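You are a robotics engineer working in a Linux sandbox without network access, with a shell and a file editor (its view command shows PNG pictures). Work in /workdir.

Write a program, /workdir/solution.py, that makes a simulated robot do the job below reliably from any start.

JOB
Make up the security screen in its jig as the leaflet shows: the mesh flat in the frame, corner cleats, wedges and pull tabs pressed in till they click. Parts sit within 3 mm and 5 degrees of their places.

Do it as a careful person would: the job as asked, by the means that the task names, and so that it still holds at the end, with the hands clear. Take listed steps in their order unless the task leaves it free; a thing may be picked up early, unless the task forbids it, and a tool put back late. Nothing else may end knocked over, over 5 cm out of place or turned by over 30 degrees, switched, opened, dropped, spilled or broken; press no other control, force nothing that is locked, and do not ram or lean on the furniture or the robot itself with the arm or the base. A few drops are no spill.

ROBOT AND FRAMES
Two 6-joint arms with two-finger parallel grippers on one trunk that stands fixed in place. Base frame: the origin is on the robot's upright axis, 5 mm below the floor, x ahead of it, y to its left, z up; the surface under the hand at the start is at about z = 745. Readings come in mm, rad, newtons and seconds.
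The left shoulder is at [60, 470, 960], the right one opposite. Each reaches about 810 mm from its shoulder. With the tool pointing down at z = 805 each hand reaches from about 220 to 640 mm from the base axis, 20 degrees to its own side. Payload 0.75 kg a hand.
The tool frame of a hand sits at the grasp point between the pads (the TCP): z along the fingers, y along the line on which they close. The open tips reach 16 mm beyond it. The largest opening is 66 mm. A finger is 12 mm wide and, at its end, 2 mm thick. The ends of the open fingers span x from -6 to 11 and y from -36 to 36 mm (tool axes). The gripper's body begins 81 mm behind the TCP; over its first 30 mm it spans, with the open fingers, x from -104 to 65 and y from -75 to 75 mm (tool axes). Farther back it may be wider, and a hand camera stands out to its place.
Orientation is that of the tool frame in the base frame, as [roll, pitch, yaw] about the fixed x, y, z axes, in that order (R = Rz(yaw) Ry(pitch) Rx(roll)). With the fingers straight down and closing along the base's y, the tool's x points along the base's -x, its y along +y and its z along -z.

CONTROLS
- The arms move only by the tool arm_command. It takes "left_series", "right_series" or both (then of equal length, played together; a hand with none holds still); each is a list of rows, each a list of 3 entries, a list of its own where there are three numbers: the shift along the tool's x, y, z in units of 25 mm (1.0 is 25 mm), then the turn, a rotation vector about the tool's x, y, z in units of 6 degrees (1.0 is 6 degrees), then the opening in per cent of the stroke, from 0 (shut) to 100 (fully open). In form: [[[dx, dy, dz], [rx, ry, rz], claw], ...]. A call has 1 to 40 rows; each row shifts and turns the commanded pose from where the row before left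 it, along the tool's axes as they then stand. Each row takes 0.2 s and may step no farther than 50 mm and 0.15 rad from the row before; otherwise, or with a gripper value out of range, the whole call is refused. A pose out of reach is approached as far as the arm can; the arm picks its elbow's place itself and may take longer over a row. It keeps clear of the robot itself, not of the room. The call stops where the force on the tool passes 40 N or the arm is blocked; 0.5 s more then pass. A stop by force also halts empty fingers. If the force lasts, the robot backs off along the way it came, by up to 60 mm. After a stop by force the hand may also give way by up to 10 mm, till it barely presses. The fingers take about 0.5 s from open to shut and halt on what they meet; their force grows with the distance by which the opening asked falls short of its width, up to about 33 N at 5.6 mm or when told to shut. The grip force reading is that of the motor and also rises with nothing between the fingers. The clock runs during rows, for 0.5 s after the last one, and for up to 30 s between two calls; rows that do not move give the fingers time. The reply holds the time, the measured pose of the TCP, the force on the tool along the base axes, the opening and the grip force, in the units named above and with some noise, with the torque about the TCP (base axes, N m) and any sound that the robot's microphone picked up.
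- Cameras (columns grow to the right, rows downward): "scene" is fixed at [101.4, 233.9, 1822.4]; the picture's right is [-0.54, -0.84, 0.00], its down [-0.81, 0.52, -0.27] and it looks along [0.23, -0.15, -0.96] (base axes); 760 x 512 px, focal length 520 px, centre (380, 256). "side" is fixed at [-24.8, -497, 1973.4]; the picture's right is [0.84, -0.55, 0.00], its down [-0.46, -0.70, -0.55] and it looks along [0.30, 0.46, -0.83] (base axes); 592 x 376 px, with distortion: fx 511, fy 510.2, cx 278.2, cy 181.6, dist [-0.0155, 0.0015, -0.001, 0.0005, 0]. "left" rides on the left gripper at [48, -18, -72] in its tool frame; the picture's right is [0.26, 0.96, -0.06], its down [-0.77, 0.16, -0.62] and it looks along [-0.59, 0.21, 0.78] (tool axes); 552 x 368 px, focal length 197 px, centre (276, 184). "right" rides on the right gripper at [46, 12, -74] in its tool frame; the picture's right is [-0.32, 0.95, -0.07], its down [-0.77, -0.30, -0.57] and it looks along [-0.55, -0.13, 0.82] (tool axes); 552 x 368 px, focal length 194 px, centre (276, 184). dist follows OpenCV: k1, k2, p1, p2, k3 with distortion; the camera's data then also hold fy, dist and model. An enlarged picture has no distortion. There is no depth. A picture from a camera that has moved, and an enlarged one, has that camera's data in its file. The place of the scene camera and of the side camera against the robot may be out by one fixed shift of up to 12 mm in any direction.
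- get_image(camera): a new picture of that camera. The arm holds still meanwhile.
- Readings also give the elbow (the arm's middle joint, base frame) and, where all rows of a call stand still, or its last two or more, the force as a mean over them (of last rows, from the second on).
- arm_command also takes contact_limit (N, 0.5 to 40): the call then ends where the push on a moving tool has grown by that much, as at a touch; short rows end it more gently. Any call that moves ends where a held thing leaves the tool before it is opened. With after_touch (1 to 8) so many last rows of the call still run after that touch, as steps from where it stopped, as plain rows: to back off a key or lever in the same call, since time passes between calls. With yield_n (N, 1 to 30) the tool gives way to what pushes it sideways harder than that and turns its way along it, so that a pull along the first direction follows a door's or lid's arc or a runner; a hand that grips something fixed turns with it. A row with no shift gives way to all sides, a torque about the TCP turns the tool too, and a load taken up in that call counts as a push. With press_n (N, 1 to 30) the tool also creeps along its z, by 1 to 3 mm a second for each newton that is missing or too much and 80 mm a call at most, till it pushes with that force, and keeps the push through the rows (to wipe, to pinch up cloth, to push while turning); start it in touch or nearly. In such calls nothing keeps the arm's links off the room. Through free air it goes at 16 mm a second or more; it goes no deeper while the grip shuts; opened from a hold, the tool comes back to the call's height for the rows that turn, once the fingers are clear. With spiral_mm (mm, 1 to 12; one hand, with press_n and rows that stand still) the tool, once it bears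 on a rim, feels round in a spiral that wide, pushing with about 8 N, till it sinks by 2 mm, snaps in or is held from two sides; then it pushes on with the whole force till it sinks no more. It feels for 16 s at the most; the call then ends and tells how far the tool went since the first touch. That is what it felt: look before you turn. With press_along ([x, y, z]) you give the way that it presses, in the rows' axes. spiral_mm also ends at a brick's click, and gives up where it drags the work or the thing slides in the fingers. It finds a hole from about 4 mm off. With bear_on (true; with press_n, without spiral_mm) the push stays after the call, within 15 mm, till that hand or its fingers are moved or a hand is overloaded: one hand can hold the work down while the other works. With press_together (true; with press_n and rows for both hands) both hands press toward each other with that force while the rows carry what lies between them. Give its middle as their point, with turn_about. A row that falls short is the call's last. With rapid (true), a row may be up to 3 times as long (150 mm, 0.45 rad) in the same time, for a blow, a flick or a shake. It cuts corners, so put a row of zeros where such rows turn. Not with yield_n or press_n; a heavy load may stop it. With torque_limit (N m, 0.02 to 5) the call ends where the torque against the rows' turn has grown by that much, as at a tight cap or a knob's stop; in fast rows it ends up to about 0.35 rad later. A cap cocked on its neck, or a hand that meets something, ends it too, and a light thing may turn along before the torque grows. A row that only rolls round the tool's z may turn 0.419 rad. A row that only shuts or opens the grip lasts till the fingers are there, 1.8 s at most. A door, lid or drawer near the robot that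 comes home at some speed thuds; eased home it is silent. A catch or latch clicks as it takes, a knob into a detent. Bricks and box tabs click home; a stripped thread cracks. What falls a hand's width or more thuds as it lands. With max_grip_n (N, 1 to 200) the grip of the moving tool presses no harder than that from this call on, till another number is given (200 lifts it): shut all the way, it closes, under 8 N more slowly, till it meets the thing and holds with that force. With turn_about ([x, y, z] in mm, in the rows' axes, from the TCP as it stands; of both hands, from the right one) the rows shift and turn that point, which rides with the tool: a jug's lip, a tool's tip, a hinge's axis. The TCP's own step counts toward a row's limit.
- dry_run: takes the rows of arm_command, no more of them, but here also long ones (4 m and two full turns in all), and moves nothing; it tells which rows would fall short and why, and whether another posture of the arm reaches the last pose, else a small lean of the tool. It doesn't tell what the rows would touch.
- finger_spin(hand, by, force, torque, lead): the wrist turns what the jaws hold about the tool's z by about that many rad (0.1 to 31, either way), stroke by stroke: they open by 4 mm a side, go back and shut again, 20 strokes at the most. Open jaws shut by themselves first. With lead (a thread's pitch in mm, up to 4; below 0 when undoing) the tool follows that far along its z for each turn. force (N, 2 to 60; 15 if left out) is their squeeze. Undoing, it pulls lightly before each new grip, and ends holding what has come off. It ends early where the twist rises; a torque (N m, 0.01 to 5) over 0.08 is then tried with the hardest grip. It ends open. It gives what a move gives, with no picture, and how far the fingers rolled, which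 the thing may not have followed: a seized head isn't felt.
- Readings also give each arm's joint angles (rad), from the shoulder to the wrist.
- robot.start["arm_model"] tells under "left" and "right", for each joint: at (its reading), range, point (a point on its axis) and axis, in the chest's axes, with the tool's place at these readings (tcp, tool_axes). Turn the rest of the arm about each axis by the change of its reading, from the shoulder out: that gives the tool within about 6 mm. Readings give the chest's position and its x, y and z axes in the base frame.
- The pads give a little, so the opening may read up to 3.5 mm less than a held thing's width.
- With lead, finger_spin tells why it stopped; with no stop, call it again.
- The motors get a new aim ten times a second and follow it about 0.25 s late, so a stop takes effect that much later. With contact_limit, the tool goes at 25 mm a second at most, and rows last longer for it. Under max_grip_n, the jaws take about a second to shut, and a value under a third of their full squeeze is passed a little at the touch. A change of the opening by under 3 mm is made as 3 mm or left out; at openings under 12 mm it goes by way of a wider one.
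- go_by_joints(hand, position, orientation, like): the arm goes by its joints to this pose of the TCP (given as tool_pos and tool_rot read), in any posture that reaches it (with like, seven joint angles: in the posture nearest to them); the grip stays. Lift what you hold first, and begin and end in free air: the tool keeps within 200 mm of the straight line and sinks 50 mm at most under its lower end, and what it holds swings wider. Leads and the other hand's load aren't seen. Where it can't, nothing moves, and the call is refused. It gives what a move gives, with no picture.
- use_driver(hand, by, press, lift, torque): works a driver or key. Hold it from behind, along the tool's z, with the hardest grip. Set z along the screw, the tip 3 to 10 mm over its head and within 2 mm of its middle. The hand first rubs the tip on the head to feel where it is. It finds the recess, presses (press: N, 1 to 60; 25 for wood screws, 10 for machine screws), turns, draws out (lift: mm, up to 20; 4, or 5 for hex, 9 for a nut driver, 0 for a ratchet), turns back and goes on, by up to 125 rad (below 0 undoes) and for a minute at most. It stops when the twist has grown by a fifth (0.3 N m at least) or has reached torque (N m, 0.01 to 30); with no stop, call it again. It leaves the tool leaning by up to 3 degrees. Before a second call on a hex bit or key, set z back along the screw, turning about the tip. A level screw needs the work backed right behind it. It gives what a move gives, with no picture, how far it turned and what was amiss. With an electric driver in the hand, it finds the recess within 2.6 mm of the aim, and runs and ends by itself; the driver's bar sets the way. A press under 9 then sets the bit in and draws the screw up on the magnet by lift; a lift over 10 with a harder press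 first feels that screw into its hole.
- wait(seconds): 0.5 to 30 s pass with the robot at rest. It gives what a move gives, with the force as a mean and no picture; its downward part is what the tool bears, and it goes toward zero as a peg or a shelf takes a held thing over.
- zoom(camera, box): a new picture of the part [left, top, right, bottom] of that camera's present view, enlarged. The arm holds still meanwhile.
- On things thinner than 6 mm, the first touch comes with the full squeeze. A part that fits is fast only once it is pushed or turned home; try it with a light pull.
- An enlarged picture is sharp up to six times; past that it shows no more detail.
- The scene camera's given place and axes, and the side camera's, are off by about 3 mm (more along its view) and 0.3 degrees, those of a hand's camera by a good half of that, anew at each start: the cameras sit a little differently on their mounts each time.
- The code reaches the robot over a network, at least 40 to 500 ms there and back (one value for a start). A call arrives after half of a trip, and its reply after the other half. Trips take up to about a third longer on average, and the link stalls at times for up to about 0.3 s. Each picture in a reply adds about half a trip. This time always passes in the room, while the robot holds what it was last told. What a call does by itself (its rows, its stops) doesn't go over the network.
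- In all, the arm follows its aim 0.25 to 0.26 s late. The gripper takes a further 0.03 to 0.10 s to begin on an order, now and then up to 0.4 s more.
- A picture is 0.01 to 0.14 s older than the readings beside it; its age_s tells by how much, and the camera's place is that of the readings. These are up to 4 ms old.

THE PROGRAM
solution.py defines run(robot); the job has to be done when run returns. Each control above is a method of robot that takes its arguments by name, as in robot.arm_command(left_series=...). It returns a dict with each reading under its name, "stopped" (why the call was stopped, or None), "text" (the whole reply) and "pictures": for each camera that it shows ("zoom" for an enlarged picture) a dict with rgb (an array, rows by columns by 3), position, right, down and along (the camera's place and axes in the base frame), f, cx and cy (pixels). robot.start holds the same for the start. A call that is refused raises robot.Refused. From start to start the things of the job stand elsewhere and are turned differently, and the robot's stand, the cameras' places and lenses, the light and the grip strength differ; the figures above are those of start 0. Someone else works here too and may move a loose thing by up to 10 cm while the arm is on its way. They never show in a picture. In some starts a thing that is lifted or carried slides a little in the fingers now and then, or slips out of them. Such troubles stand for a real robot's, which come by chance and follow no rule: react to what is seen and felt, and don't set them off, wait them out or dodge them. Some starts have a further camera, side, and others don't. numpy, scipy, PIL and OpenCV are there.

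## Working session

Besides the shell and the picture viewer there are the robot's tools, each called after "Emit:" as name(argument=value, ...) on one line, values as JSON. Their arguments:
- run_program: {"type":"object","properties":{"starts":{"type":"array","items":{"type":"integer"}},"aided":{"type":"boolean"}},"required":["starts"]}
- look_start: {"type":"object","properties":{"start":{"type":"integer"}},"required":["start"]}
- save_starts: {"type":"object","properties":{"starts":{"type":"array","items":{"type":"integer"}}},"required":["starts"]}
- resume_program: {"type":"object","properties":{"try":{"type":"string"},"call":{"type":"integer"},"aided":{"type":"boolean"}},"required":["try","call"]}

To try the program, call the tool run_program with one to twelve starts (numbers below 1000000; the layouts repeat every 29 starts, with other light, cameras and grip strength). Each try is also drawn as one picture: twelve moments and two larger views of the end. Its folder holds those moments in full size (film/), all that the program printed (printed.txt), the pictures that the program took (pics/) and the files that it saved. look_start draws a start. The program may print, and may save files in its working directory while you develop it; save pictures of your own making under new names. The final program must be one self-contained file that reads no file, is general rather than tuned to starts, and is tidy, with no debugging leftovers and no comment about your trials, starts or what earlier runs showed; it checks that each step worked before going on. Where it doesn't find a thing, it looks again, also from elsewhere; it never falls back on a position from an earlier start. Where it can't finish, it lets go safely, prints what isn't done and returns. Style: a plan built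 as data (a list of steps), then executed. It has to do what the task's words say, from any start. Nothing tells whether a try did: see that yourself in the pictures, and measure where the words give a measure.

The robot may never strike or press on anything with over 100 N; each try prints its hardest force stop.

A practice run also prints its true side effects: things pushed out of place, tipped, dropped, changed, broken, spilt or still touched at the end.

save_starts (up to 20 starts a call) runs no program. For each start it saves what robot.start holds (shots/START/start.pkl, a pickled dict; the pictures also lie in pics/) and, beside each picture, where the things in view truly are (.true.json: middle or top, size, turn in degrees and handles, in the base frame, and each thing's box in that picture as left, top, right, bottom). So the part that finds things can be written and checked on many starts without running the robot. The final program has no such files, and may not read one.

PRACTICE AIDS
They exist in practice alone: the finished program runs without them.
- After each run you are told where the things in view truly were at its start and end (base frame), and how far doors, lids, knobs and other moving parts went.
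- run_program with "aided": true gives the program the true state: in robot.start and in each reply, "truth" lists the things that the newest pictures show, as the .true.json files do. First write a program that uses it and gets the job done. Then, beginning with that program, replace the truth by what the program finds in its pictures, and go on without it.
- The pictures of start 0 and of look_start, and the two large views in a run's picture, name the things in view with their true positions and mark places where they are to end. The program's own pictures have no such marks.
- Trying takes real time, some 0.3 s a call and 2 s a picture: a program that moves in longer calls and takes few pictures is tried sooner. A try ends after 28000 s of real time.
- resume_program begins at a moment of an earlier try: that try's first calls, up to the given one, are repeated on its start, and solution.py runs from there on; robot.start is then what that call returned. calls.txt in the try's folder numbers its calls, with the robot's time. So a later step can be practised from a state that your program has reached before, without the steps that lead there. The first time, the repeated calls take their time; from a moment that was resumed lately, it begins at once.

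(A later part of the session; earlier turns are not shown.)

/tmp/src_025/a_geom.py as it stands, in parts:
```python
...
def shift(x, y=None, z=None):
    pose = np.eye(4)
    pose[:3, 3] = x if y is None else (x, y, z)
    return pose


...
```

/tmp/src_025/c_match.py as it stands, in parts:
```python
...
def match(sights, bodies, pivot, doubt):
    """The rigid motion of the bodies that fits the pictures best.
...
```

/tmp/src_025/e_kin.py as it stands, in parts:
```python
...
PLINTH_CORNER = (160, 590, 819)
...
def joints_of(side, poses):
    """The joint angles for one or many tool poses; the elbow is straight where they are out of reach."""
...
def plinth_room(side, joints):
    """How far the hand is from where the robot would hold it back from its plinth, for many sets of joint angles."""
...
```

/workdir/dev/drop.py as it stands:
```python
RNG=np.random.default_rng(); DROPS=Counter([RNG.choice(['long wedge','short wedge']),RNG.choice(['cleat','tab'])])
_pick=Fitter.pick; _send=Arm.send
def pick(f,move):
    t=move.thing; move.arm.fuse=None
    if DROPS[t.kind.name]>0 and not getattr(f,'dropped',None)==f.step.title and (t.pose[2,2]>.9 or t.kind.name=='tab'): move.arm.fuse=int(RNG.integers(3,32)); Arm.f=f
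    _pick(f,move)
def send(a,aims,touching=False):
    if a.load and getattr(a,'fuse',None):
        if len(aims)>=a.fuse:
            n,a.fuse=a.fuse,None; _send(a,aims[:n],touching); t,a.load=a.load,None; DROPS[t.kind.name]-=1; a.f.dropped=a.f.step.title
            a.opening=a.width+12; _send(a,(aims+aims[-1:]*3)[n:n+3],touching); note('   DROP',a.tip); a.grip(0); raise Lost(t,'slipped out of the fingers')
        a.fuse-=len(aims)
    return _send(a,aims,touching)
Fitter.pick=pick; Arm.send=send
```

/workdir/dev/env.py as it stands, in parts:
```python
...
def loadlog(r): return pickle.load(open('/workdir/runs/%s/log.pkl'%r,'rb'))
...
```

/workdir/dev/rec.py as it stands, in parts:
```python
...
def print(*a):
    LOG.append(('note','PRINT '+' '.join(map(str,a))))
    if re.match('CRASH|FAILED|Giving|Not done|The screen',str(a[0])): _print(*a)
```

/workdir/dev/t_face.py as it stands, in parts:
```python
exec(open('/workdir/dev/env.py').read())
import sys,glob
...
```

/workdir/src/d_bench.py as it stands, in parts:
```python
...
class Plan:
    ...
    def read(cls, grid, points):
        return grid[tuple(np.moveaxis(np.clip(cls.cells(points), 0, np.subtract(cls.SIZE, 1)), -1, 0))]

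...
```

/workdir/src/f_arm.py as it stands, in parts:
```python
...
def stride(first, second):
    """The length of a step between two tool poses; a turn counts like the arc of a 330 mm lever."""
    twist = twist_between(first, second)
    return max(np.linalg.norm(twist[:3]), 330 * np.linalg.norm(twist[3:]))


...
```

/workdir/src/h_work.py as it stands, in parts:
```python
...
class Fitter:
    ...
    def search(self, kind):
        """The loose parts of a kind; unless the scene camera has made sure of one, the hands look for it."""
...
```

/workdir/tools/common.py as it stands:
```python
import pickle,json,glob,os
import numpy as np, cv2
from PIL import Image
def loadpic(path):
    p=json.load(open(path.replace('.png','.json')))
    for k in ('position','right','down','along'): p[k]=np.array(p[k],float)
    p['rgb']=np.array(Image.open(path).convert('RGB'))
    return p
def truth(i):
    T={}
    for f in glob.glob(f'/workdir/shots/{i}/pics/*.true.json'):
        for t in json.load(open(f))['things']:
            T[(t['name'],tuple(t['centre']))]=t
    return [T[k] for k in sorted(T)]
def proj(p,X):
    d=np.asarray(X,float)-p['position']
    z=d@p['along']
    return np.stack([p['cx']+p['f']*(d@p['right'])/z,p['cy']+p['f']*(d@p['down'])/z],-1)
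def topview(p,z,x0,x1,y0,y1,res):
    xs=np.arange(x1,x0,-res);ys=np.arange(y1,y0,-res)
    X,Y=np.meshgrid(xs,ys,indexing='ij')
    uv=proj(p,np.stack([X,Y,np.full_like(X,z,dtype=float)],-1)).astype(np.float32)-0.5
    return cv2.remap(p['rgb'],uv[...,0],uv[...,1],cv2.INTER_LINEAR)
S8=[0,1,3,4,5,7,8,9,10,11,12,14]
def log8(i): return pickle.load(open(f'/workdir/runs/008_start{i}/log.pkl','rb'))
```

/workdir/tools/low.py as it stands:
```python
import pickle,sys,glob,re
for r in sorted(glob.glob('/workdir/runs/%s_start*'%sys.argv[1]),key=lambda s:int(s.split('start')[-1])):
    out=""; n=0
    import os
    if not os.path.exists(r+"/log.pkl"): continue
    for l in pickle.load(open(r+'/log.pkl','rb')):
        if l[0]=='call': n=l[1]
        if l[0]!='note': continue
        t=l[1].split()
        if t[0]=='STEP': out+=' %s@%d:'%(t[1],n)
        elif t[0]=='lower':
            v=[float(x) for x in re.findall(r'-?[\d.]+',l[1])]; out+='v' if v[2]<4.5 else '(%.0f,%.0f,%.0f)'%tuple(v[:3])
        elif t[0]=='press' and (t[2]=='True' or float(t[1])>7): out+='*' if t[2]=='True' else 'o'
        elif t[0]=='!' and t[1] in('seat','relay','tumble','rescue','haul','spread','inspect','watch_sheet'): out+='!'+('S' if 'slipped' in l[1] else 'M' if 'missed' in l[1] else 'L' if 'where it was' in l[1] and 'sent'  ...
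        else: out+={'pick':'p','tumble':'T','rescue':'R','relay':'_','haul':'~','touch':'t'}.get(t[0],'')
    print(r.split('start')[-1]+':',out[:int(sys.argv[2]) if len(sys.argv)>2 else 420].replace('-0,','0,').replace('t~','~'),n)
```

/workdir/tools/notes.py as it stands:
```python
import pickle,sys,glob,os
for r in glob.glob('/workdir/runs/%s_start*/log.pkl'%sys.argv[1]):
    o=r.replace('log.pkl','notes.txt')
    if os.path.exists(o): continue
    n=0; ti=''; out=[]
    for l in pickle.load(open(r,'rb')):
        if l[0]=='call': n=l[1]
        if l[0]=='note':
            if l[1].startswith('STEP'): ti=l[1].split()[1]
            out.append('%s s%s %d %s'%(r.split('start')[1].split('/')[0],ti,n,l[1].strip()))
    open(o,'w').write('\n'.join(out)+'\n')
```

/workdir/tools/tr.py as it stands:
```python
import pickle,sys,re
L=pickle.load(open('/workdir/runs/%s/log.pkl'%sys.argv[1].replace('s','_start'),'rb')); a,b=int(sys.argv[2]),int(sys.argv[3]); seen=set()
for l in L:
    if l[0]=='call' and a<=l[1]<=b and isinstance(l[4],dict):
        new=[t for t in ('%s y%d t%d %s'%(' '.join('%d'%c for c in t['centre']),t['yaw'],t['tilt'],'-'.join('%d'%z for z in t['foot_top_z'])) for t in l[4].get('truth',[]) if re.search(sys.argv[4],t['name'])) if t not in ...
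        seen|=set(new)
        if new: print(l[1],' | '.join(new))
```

```bash
cd /workdir && python3 tools/low.py 026 700 | sed -E 's/ [0-9]+@[0-9]+:(pv_)*pv(ot)?\*?( |$)/ . /g; s/ [0-9]+@[0-9]+:(pv_)*pv(ot)?\*?( |$)/ . /g'; python3 tools/notes.py 026; awk '$2=="s14"||$2=="s13"' runs/026_start129/notes.txt | grep -E "PRINT|survey|seat|relay|haul|rescue|DROP|inspect" | grep -v '!' | cut -c5-130 | head -50
```

```text
117:  0@0:!Lpvpv . . 3@194:~pv_pv . 5@329:~pv* . . 8@449:~~~ 9@526:p!S!tvRpv_pv* 10@637:pv_pvotopv* 11@785:p(1,1,8)* . 13@930:!Spv_pv_pv* . 1079
118:  . . . . . . 6@263:p(2,-3,9)v* . 8@336:~~ . . 11@542:p!StvRp(1,0,6)* 12@634:!KpvTp(-1,0,6)* 13@722:pv_!Spv_pv_pv* 14@811:!Mpv_pv_pv* 891
120:  0@0:~pv . . 3@156:~~pv_pv . . . . 8@382:~~~~ 9@470:!Sp!Spv* 10@581:!!M!!tvRpvTpvotototopv* 11@819:p(-1,-2,8)* . 13@934:p!Spv_pv_pv* . 1088
121:  . . 2@138:pvvv . 4@362:!Sp(0,-3,7)opvot* . . 7@531:pvotot* 8@592:~~~ . . 11@800:p!Sp(0,1,4)* 12@881:pvTpvot* . . 1094
123:  0@0:pv_p(1,-1,7) 1@122:~pvpv . . 4@313:p!Sp(-2,1,5)opvot* . . . 8@558:~~~ 9@633:p!S!LtvRp!S!pvTpvTpvTpvTpvTpv_pvot* 10@921:!vpv* . 12@1060:p(2,-1,5)* 13@1127:pv_pv_p(-1,0,6)* 14@1198:pv_pv_p(-1,-2,9)v* 1280
124:  . . . . 4@220:p!Spvotot* . 6@363:!Lpvot* . 8@441:~ 9@484:p!Spv_p(0,-2,7)* 10@578:!pvTpvTp!Spv* . 12@764:pvTp!S!M!pvTpvot* . . 1010
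125:  . . . . 4@162:p!St* . 6@278:p(0,-1,7)ot* . 8@375:~~ . 10@528:!vpvopv* 11@690:p!Sp(2,2,7)* 12@760:pvTpvTpv* . . 994
126:  . . . 3@160:~pv_pv 4@224:p!Sp(-2,-3,6)ot* . . 7@364:p(1,0,6)* 8@396:~~~ 9@464:p!StvR!Spvototop(2,-1,6)* . 11@719:p(-1,-1,7)ot* . 13@847:pv_p(2,1,8)v* . 952
127:  . . . 3@146:~pv_pv . . . . 8@378:~~~ 9@450:pv_pvototototvRp!Spv_!pvTpvot* 10@743:pvT!pv* 11@839:p!StvRpv* 12@924:p(-1,0,5)* 13@974:p!Spv_pv* 14@1041:pv_pv_p(0,2,8)v* 1125
128:  . . . . 4@196:p!Spv* . . . 8@374:~~~~~~ 9@496:p!StvRpvot* . 11@667:!Spv* . . 14@859:pv_p!(1,-6,11)!Lpv_p(-3,-5,10)_!Lpv_p!vpv_pv* 1453
129:  . . . . . . . . 8@406:~~~~~~~~~~ 9@605:p!St!StvRpvTp!SpvTpvTpvTpv_pv* 10@924:p(1,1,7)* 11@972:p(-2,-2,10)* 12@1017:pv_!p(-2,1,5)* 13@1107:p!Spv_p(-1,-1,10)_pv* 14@1234:pv_p(-2,-4,12)_!L 1510
130:  0@0:!Lpv_pv 1@126:p!S . . . . . 7@387:p(2,2,8)vot* 8@441:~~~ . 10@579:pvotototop(0,-2,5)ot* 11@750:p!StvRp(-1,-2,6)ot* 12@853:p(-2,-4,9)(-3,-4,8)(-2,-2,7)* 13@952:p!Spv_pv_pv* . 1102
s13 1109 survey t1.2[334 -13 749]/89 t1.3[ 309 -174  749]/91
s13 1123 DROP [363.3  36.2 821.9]
s13 1124 PRINT left pull tab: the tab slipped out of the fingers
s13 1140 survey t1.3[ 309 -174  749]/91 t1.2[331  26 749]/89
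s13 1158 relay right cost 4.7 at [ 0.  -5.4 24.1] z [  0. -90.] to [339.8 -20.3 748.9]
s13 1202 relay right cost 2.7 at [ 0.  -2.7 21.5] z [  0. -57.] to [341.3 -21.3 756.8]
s13 1234 seat left cost 0.0 at [ 0.   0.  16.5] z [0. 0.] off [-1.  -0.2 -0.7 -0.   0.3 -0.3] click True
s14 1236 survey t1.3[ 309 -174  749]/91
s14 1254 relay right cost 4.7 at [ 0.  -5.4 24.1] z [  0. -90.] to [339.3 -20.7 748.9]
s14 1328 relay right cost 2.7 at [ 0.  -2.7 21.5] z [  0. -57.] to [344.5 -21.7 756.8]
s14 1331 PRINT right pull tab: the tab is not where it was
s14 1336 survey t1.5[379 -24 749]/103
s14 1339 inspect [-132.5   85.8  -26.8   86.2   68.4   56.6]
s14 1339 PRINT right pull tab: no hand can take the tab as it lies
s14 1343 survey t1.5[379 -23 749]/103
s14 1346 inspect [-132.7   86.   -26.9   86.9   69.    56.6]
s14 1346 PRINT right pull tab: no hand can take the tab as it lies
s14 1350 survey t1.5[379 -23 749]/104
s14 1353 inspect [-132.5   85.9  -27.    86.4   68.4   56.8]
s14 1353 PRINT right pull tab: no hand can take the tab as it lies
s14 1357 survey t1.5[379 -23 749]/103
s14 1360 inspect [-132.5   85.7  -26.6   86.    68.    57.1]
s14 1360 PRINT right pull tab: no hand can take the tab as it lies
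s14 1364 survey t1.5[379 -23 749]/102
s14 1367 inspect [-132.5   85.9  -26.5   86.6   68.2   57. ]
s14 1367 PRINT right pull tab: no hand can take the tab as it lies
s14 1371 survey t1.5[379 -23 749]/103
s14 1374 inspect [-132.6   85.7  -26.4   86.2   68.3   57.4]
s14 1374 PRINT right pull tab: no hand can take the tab as it lies
s14 1378 survey t1.5[379 -23 749]/103
s14 1381 inspect [-132.8   85.9  -26.    86.1   67.9   57.4]
s14 1381 PRINT right pull tab: no hand can take the tab as it lies
s14 1385 survey t1.5[379 -23 750]/102
s14 1388 inspect [-132.7   85.7  -26.1   86.4   67.9   57.4]
s14 1388 PRINT right pull tab: no hand can take the tab as it lies
s14 1392 survey t1.5[379 -24 749]/102
s14 1395 inspect [-132.9   85.7  -26.2   86.9   68.2   57.5]
s14 1395 PRINT right pull tab: no hand can take the tab as it lies
s14 1399 survey t1.5[379 -24 749]/103
s14 1402 inspect [-132.7   85.8  -26.1   85.9   67.4   57.8]
s14 1402 PRINT right pull tab: no hand can take the tab as it lies
s14 1406 survey t1.5[379 -23 749]/102
s14 1409 inspect [-132.7   85.9  -26.    86.    67.3   57.8]
s14 1409 PRINT right pull tab: no hand can take the tab as it lies
s14 1413 survey t1.5[379 -23 750]/102
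s14 1416 inspect [-132.9   85.7  -26.    87.    68.    57.8]
s14 1416 PRINT right pull tab: no hand can take the tab as it lies
s14 1420 survey t1.5[379 -24 750]/103
s14 1423 inspect [-132.7   85.8  -26.    86.7   67.9   58. ]
s14 1423 PRINT right pull tab: no hand can take the tab as it lies
```

```bash
cd /workdir && awk '$3>1254 && $3<1332' runs/026_start129/notes.txt | cut -c9-120;  python3 tools/tr.py 026s129 1262 1335 'tab' | cut -d'|' -f1 | cut -d' ' -f1-6 | awk '{printf "%s; ",$0}' | cut -c1-1800; echo; python3 tools/show.py 026_start129 1266 1290 m | cut -c1-120
```

```text
1262 watch_load TRUE d[-10  -4   2] tilt 90 vs 89
1262 pick w 25.7 in hand [-0.1  0.   1.5 -0.7  0.1 -0.1]
1264 watch_load TRUE d[-11  -4   2] tilt 1 vs 0
1267 watch_load TRUE d[-12  -3   1] tilt 1 vs 7
1281 watch_load TRUE d[-12  -3   2] tilt 1 vs 5
1296 watch_load TRUE d[-13  -4   2] tilt 1 vs 5
1307 watch_load TRUE d[-12  -4   2] tilt 1 vs 5
1316 watch_load TRUE d[-12  -3   2] tilt 1 vs 6
1323 watch_load TRUE d[-12  -4   2] tilt 0 vs 6
1326 lower [-1.7 -4.5 12.   5.7  0.3 -0.7]
1328 relay right cost 2.7 at [ 0.  -2.7 21.5] z [  0. -57.] to [344.5 -21.7 756.8]
1331 ! pick the tab is not where it was
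1331 ! seat the tab is not where it was
1331 PRINT right pull tab: the tab is not where it was
1262 328 -25 784 y11 t90; 1263 328 -23 780 y90 t1; 1265 332 -26 766 y90 t1; 1266 331 -25 766 y90 t1; 1268 334 -29 771 y90 t1; 1269 334 -29 770 y90 t1; 1270 332 -26 771 y90 t1; 1271 331 -26 771 y90 t1; 1272 334 -28 771 y90 t1; 1273 333 -28 771 y90 t1; 1274 333 -27 771 y90 t1; 1275 333 -26 770 y90 t0; 1277 333 -27 770 y90 t1; 1278 332 -27 771 y90 t1; 1279 332 -27 771 y90 t0; 1283 333 -27 770 y90 t1; 1286 334 -27 770 y90 t1; 1287 332 -28 771 y90 t1; 1288 332 -28 771 y90 t0; 1292 333 -27 770 y90 t0; 1294 333 -28 771 y89 t1; 1295 333 -26 771 y90 t1; 1299 332 -26 771 y90 t0; 1301 334 -27 771 y90 t1; 1302 333 -27 772 y90 t1; 1306 333 -26 772 y90 t1; 1309 334 -26 770 y90 t1; 1311 332 -28 771 y90 t1; 1312 332 -27 771 y90 t0; 1313 331 -27 771 y90 t0; 1315 333 -26 771 y89 t1; 1316 333 -25 771 y90 t1; 1317 332 -25 771 y90 t0; 1318 332 -27 770 y90 t0; 1321 333 -27 771 y90 t1; 1322 332 -26 770 y90 t0; 1324 332 -25 770 y90 t0; 1327 369 -27 749 y82 t103; 

1267    look.learn 0.70/120 [-0.1 -0.  -0.2 -0.  -0.1 -0. ]
1267    watch_load.best_guess 0.45/45 [ 0.1 -0.  -0.1 -0.  -0.1  0. ]
1267    watch_load.best_guess 0.66/53 [ 3.2 -0.1 -0.1 -0.2  7.1 -0.4]
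1268 arm_command None ["right hand out of reach, approached as far as the arm can: row 4 (row 4: the arm would meet the 
1270 arm_command None ["right hand out of reach, approached as far as the arm can: row 4 (row 4: the arm would meet the 
1272 arm_command None ["right hand out of reach, approached as far as the arm can: row 4 (row 4: the arm would meet the 
1274 arm_command None ["right hand out of reach, approached as far as the arm can: row 4 (row 4: the arm would meet the 
1275 go_by_joints None ['the right wrist leant on something, up to 4 N']
1276 arm_command None ["right hand out of reach, approached as far as the arm can: row 4 (row 4: the arm would meet the 
1277 go_by_joints None ['the right wrist leant on something, up to 4 N']
1278 arm_command None ["right hand out of reach, approached as far as the arm can: row 4 (row 4: the arm would meet the 
1280 arm_command None ["right hand out of reach, approached as far as the arm can: row 4 (row 4: the arm would meet the 
1281    look.learn 0.68/117 [-0.2 -0.1 -0.2 -0.  -0.1 -0. ]
1281    watch_load.best_guess 0.63/51 [ 0. -0. -0. -0.  0. -0.]
1281    watch_load.best_guess 0.63/51 [ 0.3 -0.  -0.1 -0.   0.3 -0.1]
1283 arm_command None ["right hand out of reach, approached as far as the arm can: row 4 (row 4: the arm would meet the 
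1285 arm_command None ["right hand out of reach, approached as far as the arm can: row 4 (row 4: the arm would meet the 
1286 go_by_joints None ['the right wrist leant on something, up to 4 N']
1287 arm_command None ["right hand out of reach, approached as far as the arm can: row 4 (row 4: the arm would meet the 
1289 arm_command None ["right hand out of reach, approached as far as the arm can: row 4 (row 4: the arm would meet the 
```

```bash
cd /workdir && python3 - <<'E'
import pickle,glob,re
from collections import Counter
c=Counter(); where={}
for r in sorted(glob.glob('/workdir/runs/02[56]_start*/log.pkl')):
    L=pickle.load(open(r,'rb')); nm=r.split('/')[-2].replace('_start','s')
    for l in L:
        if l[0]=='call' and isinstance(l[4],dict) and 'text' in l[4]:
            t=l[4]['text']
            if nm=='026s129' and l[1] in(1268,1275,1324,1326): print(l[1],t[:330].replace('\n',' | '),l[4]['right_tool_pos'],l[4]['right_tool_rot'],l[4].get('right_joint angles'))
            for m in re.findall(r'the \w+ (\w+(?: \w+)?) (leant on|hit|struck|rammed|touched)[^\n]*?(\d+) N',t):
                where.setdefault((nm,m[0],m[1]),[]).append((l[1],int(m[2])))
            if 'would meet' in t: c[nm,re.search(r'would meet ([^;)]*)',t)[1][:40]]+=1
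print(c)
for k,v in where.items(): print(k,len(v),v[0][0],v[-1][0],max(x[1] for x in v))
E
sed -n '/^def trunk_solids/,/^$/p' src/b_shape.py; sed -n '/^def plinth_room/,/^class/p' src/e_kin.py; grep -n "^GRIPPER" -A12 src/b_shape.py
```

```text
1268 time: 2586.3 | left_tool_pos: [182.8, 647.7, 1035.5] | left_tool_rot: [-3.139, -0.036, -2.222] | left_force: [2.2, 3.8, 1.3] | left_torque: [0.06, -0.07, -0.01] | left_grip_width: 21.1 | left_gripper_force: 0.1 | left_joint angles: [-0.965, -0.447, 0.0, 2.089, 0.0, 1.536, -0.047] | left_elbow: [16.9, 408.0, 1256.0] | right_tool_pos: [326.0, -27.1 [326.0, -27.1, 788.1] [3.129, 1.023, 3.124] [1.358, 0.82, 0.0, 1.62, -1.333, 1.031, 2.321]
1275 time: 2595.9 | left_tool_pos: [182.8, 647.7, 1035.5] | left_tool_rot: [-3.139, -0.036, -2.222] | left_force: [2.4, 4.5, 1.7] | left_torque: [0.02, -0.08, -0.03] | left_grip_width: 21.1 | left_gripper_force: 0.1 | left_joint angles: [-0.965, -0.447, 0.0, 2.089, 0.0, 1.536, -0.047] | left_elbow: [16.9, 408.0, 1256.0] | right_tool_pos: [324.7, -24.5 [324.7, -24.5, 787.5] [3.117, 1.016, 3.114] [1.361, 0.822, 0.0, 1.611, -1.325, 1.03, 2.318]
1324 time: 2663.2 | left_tool_pos: [182.7, 647.7, 1035.4] | left_tool_rot: [-3.139, -0.036, -2.222] | left_force: [3.0, 2.2, 0.7] | left_torque: [0.05, -0.07, -0.02] | left_grip_width: 21.1 | left_gripper_force: 0.1 | left_joint angles: [-0.965, -0.447, 0.0, 2.089, 0.0, 1.536, -0.047] | left_elbow: [16.9, 408.0, 1256.0] | right_tool_pos: [324.2, -23.5 [324.2, -23.5, 787.9] [3.115, 1.016, 3.114] [1.363, 0.822, 0.0, 1.609, -1.325, 1.028, 2.318]
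1326 time: 2665.3 | left_tool_pos: [182.7, 647.7, 1035.4] | left_tool_rot: [-3.139, -0.036, -2.222] | left_force: [2.4, 3.1, 2.1] | left_torque: [-0.02, -0.09, -0.02] | left_grip_width: 21.1 | left_gripper_force: 0.1 | left_joint angles: [-0.965, -0.447, 0.0, 2.089, 0.0, 1.536, -0.047] | left_elbow: [16.9, 408.0, 1256.0] | right_tool_pos: [324.2, -23. [324.2, -23.5, 787.9] [3.115, 1.016, 3.114] [1.363, 0.822, 0.0, 1.609, -1.325, 1.028, 2.318]
Counter({('026s128', "the robot's body"): 195, ('026s129', "the robot's body"): 41, ('025s95', "the robot's body"): 1})
('026s125', 'wrist', 'leant on') 4 959 962 8
('026s129', 'wrist', 'leant on') 6 1275 1310 5
def trunk_solids():
    """The robot's plinth, and the room that each arm keeps free round its own foot."""
    ring = [97 * turn(k * np.pi / 4 * Z)[:3, 0] for k in range(8)]
    feet = [Solid([shoulder + ring + z * Z for z in (-220, 40)], BLACK) for shoulder in SHOULDERS.values()]
    return [block((-100, 160), (-590, 590), (740, 800), BLACK), *feet]

def plinth_room(side, joints):
    """How far the hand is from where the robot would hold it back from its plinth, for many sets of joint angles."""
    waist, shoulder, elbow = joints.T[:3]
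    upper, fore = (Rotation.from_euler('ZY', np.c_[waist, shoulder + bend]) for bend in (CRANK, elbow))
    wrist = SHOULDERS[side] + upper.apply(UPPER_ARM * Z) + fore.apply(FOREARM * Z)
    hand = fore.as_matrix() @ Rotation.from_euler('ZYZ', joints[:, 3:]).as_matrix()
    centres = wrist[:, None] + (HAND_BALLS[:, :3] + HAND * Z) @ hand.transpose(0, 2, 1)
    return (np.linalg.norm(np.maximum(np.abs(centres) - PLINTH_CORNER, 0), axis=2) - HAND_BALLS[:, 3]).min(1)


class Calibration:
200:GRIPPER = Shape([block((-104, 65), (-75, 75), (-111, -81), BLACK), block((-60, 60), (-60, 60), (-230, -111), BLACK),
201-                 block((28, 68), (-42, 42), (-81, -60), BLACK)])
202-
203-
204-def trunk_solids():
205-    """The robot's plinth, and the room that each arm keeps free round its own foot."""
206-    ring = [97 * turn(k * np.pi / 4 * Z)[:3, 0] for k in range(8)]
207-    feet = [Solid([shoulder + ring + z * Z for z in (-220, 40)], BLACK) for shoulder in SHOULDERS.values()]
208-    return [block((-100, 160), (-590, 590), (740, 800), BLACK), *feet]
209-
210-
211-def leaflet_solids():
212-    """Origin under the middle of the lower edge; it leans back along y."""
```

```bash
cd /workdir && grep -n "HAND_BALLS =\|PLINTH_CORNER =" -A2 src/e_kin.py; cat > /tmp/h.py <<'E'
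exec(open('/workdir/dev/env.py').read())
np.set_printoptions(precision=2,suppress=True,linewidth=200)
for r in ('026_start129','026_start128','026_start125'):
    L=loadlog(r); last=None
    for l in L:
        if l[0]=='call' and isinstance(l[4],dict) and ('would meet' in l[4].get('text','') or 'leant' in l[4].get('text','')):
            t=l[4]['text']; side='right' if re.search('right (hand out|wrist leant)',t) else 'left'
            p=shift(l[4][side+'_tool_pos']); p[:3,:3]=Rotation.from_euler('xyz',l[4][side+'_tool_rot']).as_matrix()
            if last is None or stride(last,p)>15 or 'leant' in t and r.endswith('125'):
                q=joints_of(side,p); print(r[-3:],l[1],side,p[:3,3],'z',p[:3,2],'x',p[:3,0],'room %.1f'%plinth_room(side,q[None])[0],l[5][-3:],'LEANT' if 'leant' in t else '')
                if last is None: print('    ',t[t.index('chest axes'):][60:400])
                last=p
E
python3 /tmp/h.py
```

```text
7:PLINTH_CORNER = (160, 590, 819)
8:HAND_BALLS = np.array([(x, side * y, z, radius) for side in SIDES
9-                       for x, y, z, radius in ((4, 35, -86, 62), (-103, 19, -117, 35), (1, 38, -41, 49))])
10-
129 1170 right [323.4 -23.8 785.2] z [ 0.84 -0.01 -0.54] x [-0.54  0.01 -0.84] room 26.9 ['follow', 'send', 'send'] 
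     0]]
128 615 right [301.7 -61.7 799.4] z [ 0.65 -0.11 -0.75] x [ 0.16 -0.95  0.28] room 3.5 ['follow', 'send', 'send'] 
     0]]
128 890 right [325.3 -50.5 784.8] z [ 0.84 -0.02 -0.53] x [-0.53 -0.05 -0.84] room 28.3 ['follow', 'send', 'send'] 
128 1154 right [324.6 -49.4 784.9] z [ 0.84  0.02 -0.54] x [-0.54 -0.03 -0.84] room 27.5 ['follow', 'send', 'send'] 
128 1251 left [319.7   7.  787.4] z [ 0.84  0.11 -0.53] x [-0.53 -0.04 -0.85] room 20.1 ['follow', 'send', 'send'] 
125 959 left [347.7  26.9 784. ] z [ 0.86  0.18 -0.48] x [-0.48 -0.09 -0.87] room 43.1 ['follow', 'send', 'send'] LEANT
     0]]
stops so far: 1, the hardest at 45 N
125 960 left [348.8  26.9 783.3] z [ 0.86  0.18 -0.48] x [-0.47 -0.1  -0.88] room 44.0 ['sink', 'send', 'send'] LEANT
125 961 left [348.9  26.8 783.4] z [ 0.86  0.18 -0.48] x [-0.47 -0.1  -0.88] room 44.1 ['sink', 'send', 'send'] LEANT
125 962 left [349.1  25.1 783.5] z [ 0.86  0.18 -0.48] x [-0.47 -0.11 -0.88] room 44.2 ['follow', 'send', 'send'] LEANT
```

```bash
cd /workdir && ls runs/026_start129 runs/026_start129/film | head -40; sed -n 1,12p src/e_kin.py; python3 - <<'E'
import cv2,numpy as np
a=cv2.imread('/workdir/start0/pics/000_scene.png'); b=cv2.imread('/workdir/start0/pics/000_side.png')
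b=cv2.copyMakeBorder(b,0,136,0,0,0)
im=np.hstack([a,b]); im=(255*(im/255)**.6).astype('u1'); cv2.imwrite('/tmp/a.png',im)
E
```

```text
runs/026_start129:
calls.txt
film
film.png
log.pkl
notes.txt
pics
printed.txt
side.bin
solution.py

runs/026_start129/film:
00_0s.png
01_216s.png
02_692s.png
03_1364s.png
04_1822s.png
05_2437s.png
06_2790s.png
07_2871s.png
08_2952s.png
09_3033s.png
10_3113s.png
11_3194s.png
# ---------------------------------------------------------------- kinematics

UPPER_ARM, CRANK, FOREARM, HAND = 305.85, 0.196, 300.0, 199.75
JOINT_LOW = np.array([-2.9, -1.7, 0.25, -2.9, 0.2, -2.9])
JOINT_HIGH = np.array([2.9, 1.168, 2.64, 2.9, 2.09, 2.9])
DOWN = np.diag([-1.0, 1, -1, 1])
PLINTH_CORNER = (160, 590, 819)
HAND_BALLS = np.array([(x, side * y, z, radius) for side in SIDES
                       for x, y, z, radius in ((4, 35, -86, 62), (-103, 19, -117, 35), (1, 38, -41, 49))])


def chain(side, joints):
```

View /tmp/a.png

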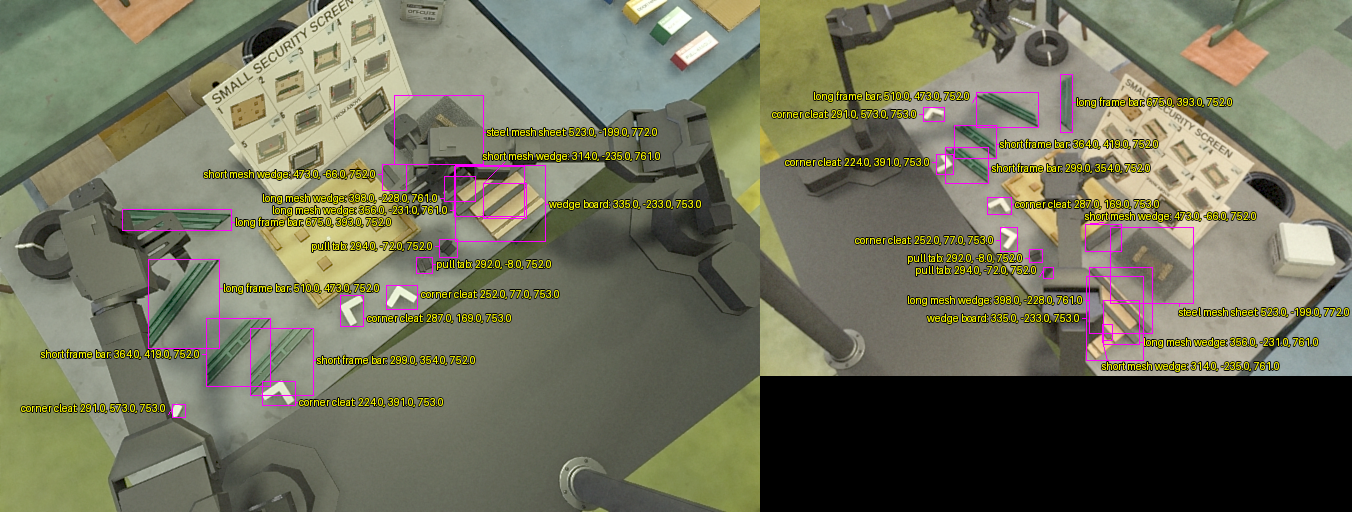

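```bash
cd /workdir && ls -t dev | head -30; grep -l dry_run dev/*.py; sed -n 12,50p src/e_kin.py
```

```text
t_face.py
rec.py
t_slide.py
t_survey2.py
env.py
dbg.py
x6.py
t_plan.py
t_change.py
t_weave.py
drop.py
t_mesh.py
t_refind.py
t_phantom.py
t_exam.py
t_survey.py
mk_scenes.py
t_draw.py
t_like.py
t_like2.py
cap.py
x5.py
x4.py
x2.py
x3.py
t_cal.py
x1.py
t_hand.py
bench
truth14.pkl
dev/x4.py
def chain(side, joints):
    """The tool pose, and the twist about the tool's origin that each joint makes."""
    pose, origins, axes = shift(SHOULDERS[side]), [], []
    angles = joints + np.array([0, CRANK, -CRANK, 0, 0, 0])
    for angle, axis, length in zip(angles, (Z, Y, Y, Z, Y, Z), (0, UPPER_ARM, FOREARM, 0, 0, HAND)):
        origins.append(pose[:3, 3])
        axes.append(pose[:3, :3] @ axis)
        pose = pose @ turn(angle * axis) @ shift(length * Z)
    return pose, np.c_[np.cross(axes, pose[:3, 3] - origins), axes].T


def joints_of(side, poses):
    """The joint angles for one or many tool poses; the elbow is straight where they are out of reach."""
    wrist = poses[..., :3, 3] - HAND * poses[..., :3, 2] - SHOULDERS[side]
    x, y, z = np.moveaxis(wrist, -1, 0)
    cosine = (x * x + y * y + z * z - UPPER_ARM ** 2 - FOREARM ** 2) / (2 * UPPER_ARM * FOREARM)
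    waist, bend = np.arctan2(y, x), np.arccos(np.clip(cosine, -1, 1))
    lean = np.arctan2(np.hypot(x, y), z) - np.arctan2(FOREARM * np.sin(bend), UPPER_ARM + FOREARM * np.cos(bend))
    forearm = Rotation.from_euler('ZY', np.stack([waist, lean + bend], -1)).as_matrix()
    hand = np.swapaxes(forearm, -1, -2) @ poses[..., :3, :3]
    return np.stack([waist, lean - CRANK, bend + CRANK, np.arctan2(hand[..., 1, 2], hand[..., 0, 2]),
                     np.arccos(np.clip(hand[..., 2, 2], -1, 1)), np.arctan2(hand[..., 2, 1], -hand[..., 2, 0])], -1)


def plinth_room(side, joints):
    """How far the hand is from where the robot would hold it back from its plinth, for many sets of joint angles."""
    waist, shoulder, elbow = joints.T[:3]
    upper, fore = (Rotation.from_euler('ZY', np.c_[waist, shoulder + bend]) for bend in (CRANK, elbow))
    wrist = SHOULDERS[side] + upper.apply(UPPER_ARM * Z) + fore.apply(FOREARM * Z)
    hand = fore.as_matrix() @ Rotation.from_euler('ZYZ', joints[:, 3:]).as_matrix()
    centres = wrist[:, None] + (HAND_BALLS[:, :3] + HAND * Z) @ hand.transpose(0, 2, 1)
    return (np.linalg.norm(np.maximum(np.abs(centres) - PLINTH_CORNER, 0), axis=2) - HAND_BALLS[:, 3]).min(1)


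class Calibration:
    """Where the tool and its camera truly are for given joint readings; it learns from each picture."""
    OFFSETS, SAG, BASE, SCALE, CAMERA = slice(0, 6), slice(6, 10), slice(10, 16), 16, slice(17, 23)
    DOUBTS = np.r_[0.012, 0.012, 0.012, 0.04, 0.04, 0.05, 0.005, 0.005, 0.012, 0.005,
                   [8.0] * 3, [0.005] * 3, 0.006, [1.6] * 3, [0.003] * 3]
```

```bash
cd /workdir && cat dev/x4.py; ls runs/*/dry*.pkl runs/*/*guard* 2>/dev/null; cat tools/build.py; cat dev/x6.py | head -30
```

```text
import pickle
def run(robot):
    rng=np.random.default_rng(int(abs(robot.start['left_tool_pos'][0]*10))); out=[]; f=Fitter(robot)
    for a in f.arms: f.park(a)
    for a in f.arms:
        way=np.sign(SHOULDERS[a.side][1])
        f.travel(a,shift(400,way*250,900)@turn(-way*.5*Z)@DOWN); n=0
        while n<330:
            x,y=rng.uniform(190,370),way*rng.uniform(-130,640)
            az=np.arctan2(y-way*470,x-60)
            P=shift(x,y,rng.uniform(750,800))@turn(az*Z)@turn(DEG*np.array([rng.uniform(-25,25),rng.uniform(-40,20),0]))@turn(rng.uniform(-2.6,2.6)*Z)@DOWN
            if strain(a,P)==np.inf or not hand_fits(P,30,[]): continue
            q=joints_of(a.side,P); rows=[]; aim=a.aim; n+=1
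            for j in [*np.linspace(a.joints,joints_of(a.side,shift(30,0,70)@P),4)[1:],q]:
                m=chain(a.side,j)[0]; row=inv(aim)@m; aim=m
                rows.append([(row[:3,3]/25).tolist(),(rotvec(row)/(6*DEG)).tolist(),50])
            out.append((a.side,P,robot.dry_run(**{a.side+'_series':rows})['text']))
    pickle.dump(out,open('dry.pkl','wb'))
runs/017_start0/dry.pkl
runs/017_start9/dry.pkl
import sys,glob
src=''.join(open(f).read() for f in sorted(glob.glob('/workdir/src/*.py')))
for f in sys.argv[1:]: src+='\n\n'+open(f).read()
compile(src,'solution.py','exec'); open('/workdir/solution.py','w').write(src); print(len(src.splitlines()),'lines')
_co2=Fitter.carry_out
def carry_out2(f,step):
    try: _co2(f,step)
    except Trouble as e:
        if 'bar' in step.kind: raise
        print('FAILED',step.title,e); f.free_hands(); f.bench.vain_searches.clear()
        if sum(a.knocks for a in f.arms)>=MOST_KNOCKS: raise
Fitter.carry_out=carry_out2; MOST_ROUNDS=11; MOST_SEARCHES=1
```

```bash
cd /workdir && python3 - <<'E'
s=open('dev/x4.py').read()
s=s.replace("rng.uniform(190,370)","rng.uniform(230,390)").replace("az=np.arctan2(y-way*470,x-60)","az=rng.uniform(-1,1)").replace("rng.uniform(-25,25),rng.uniform(-40,20),0","0,rng.uniform(-68,-28),0").replace("rng.uniform(750,800)","rng.uniform(750,790)").replace("rng.uniform(-2.6,2.6)","rng.choice([rng.uniform(-3.14,3.14),rng.normal(3.14,.4)])").replace("n<330","n<420")
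open('dev/x4b.py','w').write(s)
E
python3 tools/build.py dev/x4b.py
```

```text
2349 lines
```

Emit:
run_program(starts=[9], aided=true)

```text
start 9: the program ran to its end; ended at 247 s after 849 calls; force stops 0; side effects: none; picture: runs/027_start9/film.png
truly, at the start (base frame, mm): long frame bar middle [465.0, 392.0, 743.0], turned 105.0 degrees; short frame bar middle [550.0, 469.0, 743.0], turned 94.0 degrees; long frame bar middle [628.0, 418.0, 743.0], turned -92.0 degrees; short frame bar middle [371.0, 507.0, 743.0], turned 106.0 degrees; steel mesh sheet middle [558.0, -196.0, 761.0], turned -78.0 degrees; corner cleat middle [268.0, 503.0, 744.0], turned -48.0 degrees; long mesh wedge middle [450.0, -239.0, 754.0], turned -85.0 degrees; corner cleat middle [389.0, 299.0, 744.0], turned -87.0 degrees; short mesh wedge middle [360.0, -247.0, 754.0], turned 95.0 degrees; pull tab middle [353.0, 87.0, 743.0], turned -150.0 degrees; corner cleat middle [301.0, 310.0, 744.0], turned -58.0 degrees; long mesh wedge middle [657.0, -118.0, 744.0], turned 85.0 degrees; corner cleat middle [311.0, 15.0, 744.0], turned 93.0 degrees; short mesh wedge middle [315.0, -251.0, 754.0], turned 95.0 degrees; pull tab middle [312.0, 190.0, 743.0], turned -111.0 degrees; wedge board middle [382.0, -245.0, 745.0], turned -85.0 degrees
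truly, at the end (base frame, mm): long frame bar middle [465.0, 392.0, 743.0], turned 105.0 degrees; short frame bar middle [550.0, 469.0, 743.0], turned 94.0 degrees; long frame bar middle [628.0, 418.0, 743.0], turned -92.0 degrees; short frame bar middle [371.0, 507.0, 743.0], turned 106.0 degrees; steel mesh sheet middle [558.0, -196.0, 761.0], turned -78.0 degrees; corner cleat middle [268.0, 503.0, 744.0], turned -48.0 degrees; long mesh wedge middle [450.0, -239.0, 754.0], turned -85.0 degrees; corner cleat middle [389.0, 299.0, 744.0], turned -87.0 degrees; short mesh wedge middle [360.0, -247.0, 754.0], turned 95.0 degrees; pull tab middle [353.0, 87.0, 743.0], turned -150.0 degrees; corner cleat middle [301.0, 310.0, 744.0], turned -58.0 degrees; long mesh wedge middle [657.0, -118.0, 744.0], turned 85.0 degrees; corner cleat middle [311.0, 15.0, 744.0], turned 93.0 degrees; short mesh wedge middle [315.0, -251.0, 754.0], turned 95.0 degrees; pull tab middle [312.0, 190.0, 743.0], turned -111.0 degrees; wedge board middle [382.0, -245.0, 745.0], turned -85.0 degrees
```

```bash
cd /workdir && python3 tools/build.py dev/dbg.py dev/drop.py dev/rec.py; cat > /tmp/g.py <<'E'
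exec(open('/workdir/dev/env.py').read())
from scipy.optimize import minimize
np.set_printoptions(precision=2,suppress=True,linewidth=200)
D=pickle.load(open('/workdir/runs/027_start9/dry.pkl','rb')); n1=len(D)
D+=pickle.load(open('/workdir/runs/017_start9/dry.pkl','rb'))+pickle.load(open('/workdir/runs/017_start0/dry.pkl','rb'))
print(Counter(re.sub(r'[-\d.]+','#',t)[:150] for s,P,t in D[:n1]).most_common(5))
hit=np.array(["robot's body" in t for s,P,t in D]); P=np.array([p for s,p,t in D])
room=np.array([plinth_room(s,joints_of(s,p)[None])[0] for s,p,t in D])
print(hit[:n1].sum(),'unexplained',(hit&(room>0)).sum(),np.sort(room[hit&(room>0)]))
use=room>1
def ball(b,P):
    c=P[:,:3,:3]@np.array([[b[0],b[1],b[2]],[b[0],-b[1],b[2]]]).T+P[:,:3,3:]
    return np.linalg.norm(np.maximum(np.abs(c)-np.c_[list(PLINTH_CORNER)],0),axis=1).min(1)-b[3]
res=[]
for x0 in ((50,10,-150,45),(0,10,-200,60),(60,20,-120,40),(30,10,-170,60)):
    r=minimize(lambda b:np.logaddexp(0,np.where(hit[use],1,-1)*ball(b,P[use])/1.).sum(),x0,method='Nelder-Mead',options=dict(maxiter=3000))
    d=ball(r.x,P[use]); print(r.x,r.fun,'miss',np.sort(d[hit[use]&(d>0)]),'false',np.sort(d[~hit[use]&(d<0)]))
E
python3 /tmp/g.py
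```

```text
2467 lines
[('every row is in reach', 822), ('left hand would fall short: row # (row #: joint # at its end (# is at the shoulder); short by # mm and # rad; another posture of the arm reaches the l', 9), ('right hand would fall short: row # (row #: joint # at its end (# is at the shoulder); short by # mm and # rad; another posture of the arm reaches the ', 5), ("left hand would fall short: row # (row #: the arm would meet the robot's body; short by # mm and # rad; no clear posture reaches the last pose from he", 2), ("right hand would fall short: row # (row #: the arm would meet the robot's body; short by # mm and # rad; another posture of the arm reaches the last p", 1)]
4 unexplained 6 [ 0.83  4.93  5.86  9.5   9.78 12.71]
[  9.39  21.66 -89.89  64.84] 22.97481047148599 miss [0.6  1.63 2.27 4.03 4.18] false [-3.74 -1.9  -1.15 -0.27]
[  9.39 -21.66 -89.89  64.84] 22.974810471560712 miss [0.6  1.63 2.27 4.03 4.18] false [-3.74 -1.9  -1.15 -0.27]
[  9.39  21.66 -89.89  64.84] 22.97481047371733 miss [0.6  1.63 2.27 4.03 4.18] false [-3.74 -1.9  -1.15 -0.27]
[  9.39  21.66 -89.89  64.84] 22.974810479562528 miss [0.6  1.63 2.27 4.03 4.18] false [-3.74 -1.9  -1.15 -0.27]
```

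```bash
cd /workdir && cat >> /tmp/g.py <<'E'
for k in np.where(hit&(room>0))[0]: print(k,D[k][0],P[k][:3,3],'z',P[k][:3,2],'x',P[k][:3,0],'wrist',P[k][:3,3]-200*P[k][:3,2],room[k].round())
W=P[:,:3,3]-200*P[:,:3,2]
for k in np.argsort(np.linalg.norm(W-(157,-24,893),axis=1))[:8]: print('near',hit[k],D[k][0],P[k][:3,3],'z',P[k][:3,2],'x',P[k][:3,0],W[k],room[k].round())
L=loadlog('026_start129')
for l in L:
    if l[0]=='call' and l[1] in(1265,1266,1268,1269,1275,1276): t=l[4]['text']; print(l[1],l[4]['right_tool_pos'],l[4]['right_tool_rot'],l[4]['right_force'],l[4]['right_torque'],[x for x in t.split('\n') if not re.match(r'(left_|right_|time|chest)',x)])
E
python3 /tmp/g.py | tail -20 | cut -c1-420
```

```text
111 left [254.51 117.03 781.94] z [ 0.3   0.42 -0.86] x [-0.93 -0.05 -0.35] wrist [194.12  33.81 953.49] 13.0
344 left [266.01 -70.24 788.96] z [ 0.5  -0.06 -0.86] x [-0.86  0.04 -0.51] wrist [165.12 -58.54 961.25] 9.0
438 right [ 315.28 -119.69  779.66] z [ 0.81 -0.16 -0.56] x [-0.35 -0.9  -0.25] wrist [153.26 -86.85 892.23] 6.0
828 right [254.6  -20.61 789.2 ] z [ 0.4  -0.31 -0.86] x [-0.9   0.06 -0.44] wrist [174.72  41.31 961.79] 10.0
961 left [240.63  59.19 781.87] z [ 0.23  0.05 -0.97] x [0.8  0.57 0.22] wrist [194.97  48.45 976.29] 1.0
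1992 right [237.56   8.16 759.55] z [ 0.06  0.15 -0.99] x [-0.99  0.15 -0.03] wrist [226.31 -21.53 957.01] 5.0
near False left [317.56  36.56 789.74] z [ 0.77  0.32 -0.55] x [-0.56 -0.06 -0.83] [163.15 -28.38 899.01] 19.0
near False left [315.33   0.1  774.89] z [ 0.77  0.01 -0.64] x [-0.5   0.63 -0.59] [161.19  -2.83 902.29] 11.0
near False right [319.14 -85.74 782.03] z [ 0.67 -0.33 -0.66] x [-0.49  0.47 -0.73] [184.75 -18.82 914.17] 19.0
near False left [316.3  -60.74 770.5 ] z [ 0.73 -0.02 -0.69] x [-0.68 -0.2  -0.71] [170.82 -55.93 907.65] 25.0
near False right [306.93  65.2  772.05] z [ 0.62  0.32 -0.71] x [-0.35  0.93  0.11] [182.31   0.51 914.48] 5.0
near True right [231.59  62.58 783.93] z [ 0.4   0.54 -0.74] x [ 0.84 -0.54  0.06] [151.17 -44.69 932.35] -34.0
near True right [274.99  93.66 783.71] z [ 0.51  0.47 -0.72] x [ 0.02 -0.84 -0.54] [173.05  -0.31 927.85] -20.0
near True right [285.77  39.15 780.67] z [ 0.53  0.45 -0.72] x [-0.2  -0.75 -0.62] [178.83 -50.33 924.05] -11.0
1265 [324.3, -24.8, 783.9] [3.121, 0.995, 3.116] [-0.8, -6.5, 3.4] [-0.1, -0.06, -0.03] ["right joints allow a turn about the tool's z of: [0.698, -2.094]"]
1266 [323.1, -23.7, 784.1] [3.124, 0.991, 3.121] [-1.0, -6.5, 3.9] [-0.13, -0.02, -0.06] ["right joints allow a turn about the tool's z of: [0.698, -1.92]"]
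1268 [326.0, -27.1, 788.1] [3.129, 1.023, 3.124] [-0.9, -4.4, 4.1] [-0.1, -0.02, -0.04] ["right hand out of reach, approached as far as the arm can: row 4 (row 4: the arm would meet the robot's body; short by 8.0 mm and 0.017 rad)", "right joints allow a turn about the tool's z of: [0.698, -2.094]"]
1269 [325.9, -27.1, 787.8] [3.126, 1.021, 3.121] [-1.2, -4.6, 1.3] [-0.05, -0.09, 0.01] []
1275 [324.7, -24.5, 787.5] [3.117, 1.016, 3.114] [-0.6, -3.0, 0.9] [-0.02, -0.04, 0.12] ['the right wrist leant on something, up to 4 N']
1276 [324.9, -25.9, 788.4] [3.117, 1.021, 3.112] [-1.4, -6.7, 3.6] [-0.09, -0.02, -0.09] ["right hand out of reach, approached as far as the arm can: row 4 (row 4: the arm would meet the robot's body; short by 9.0 mm and 0.017 rad)", "right joints allow a turn about the tool's z of: [0.698, -1.92]"]
```

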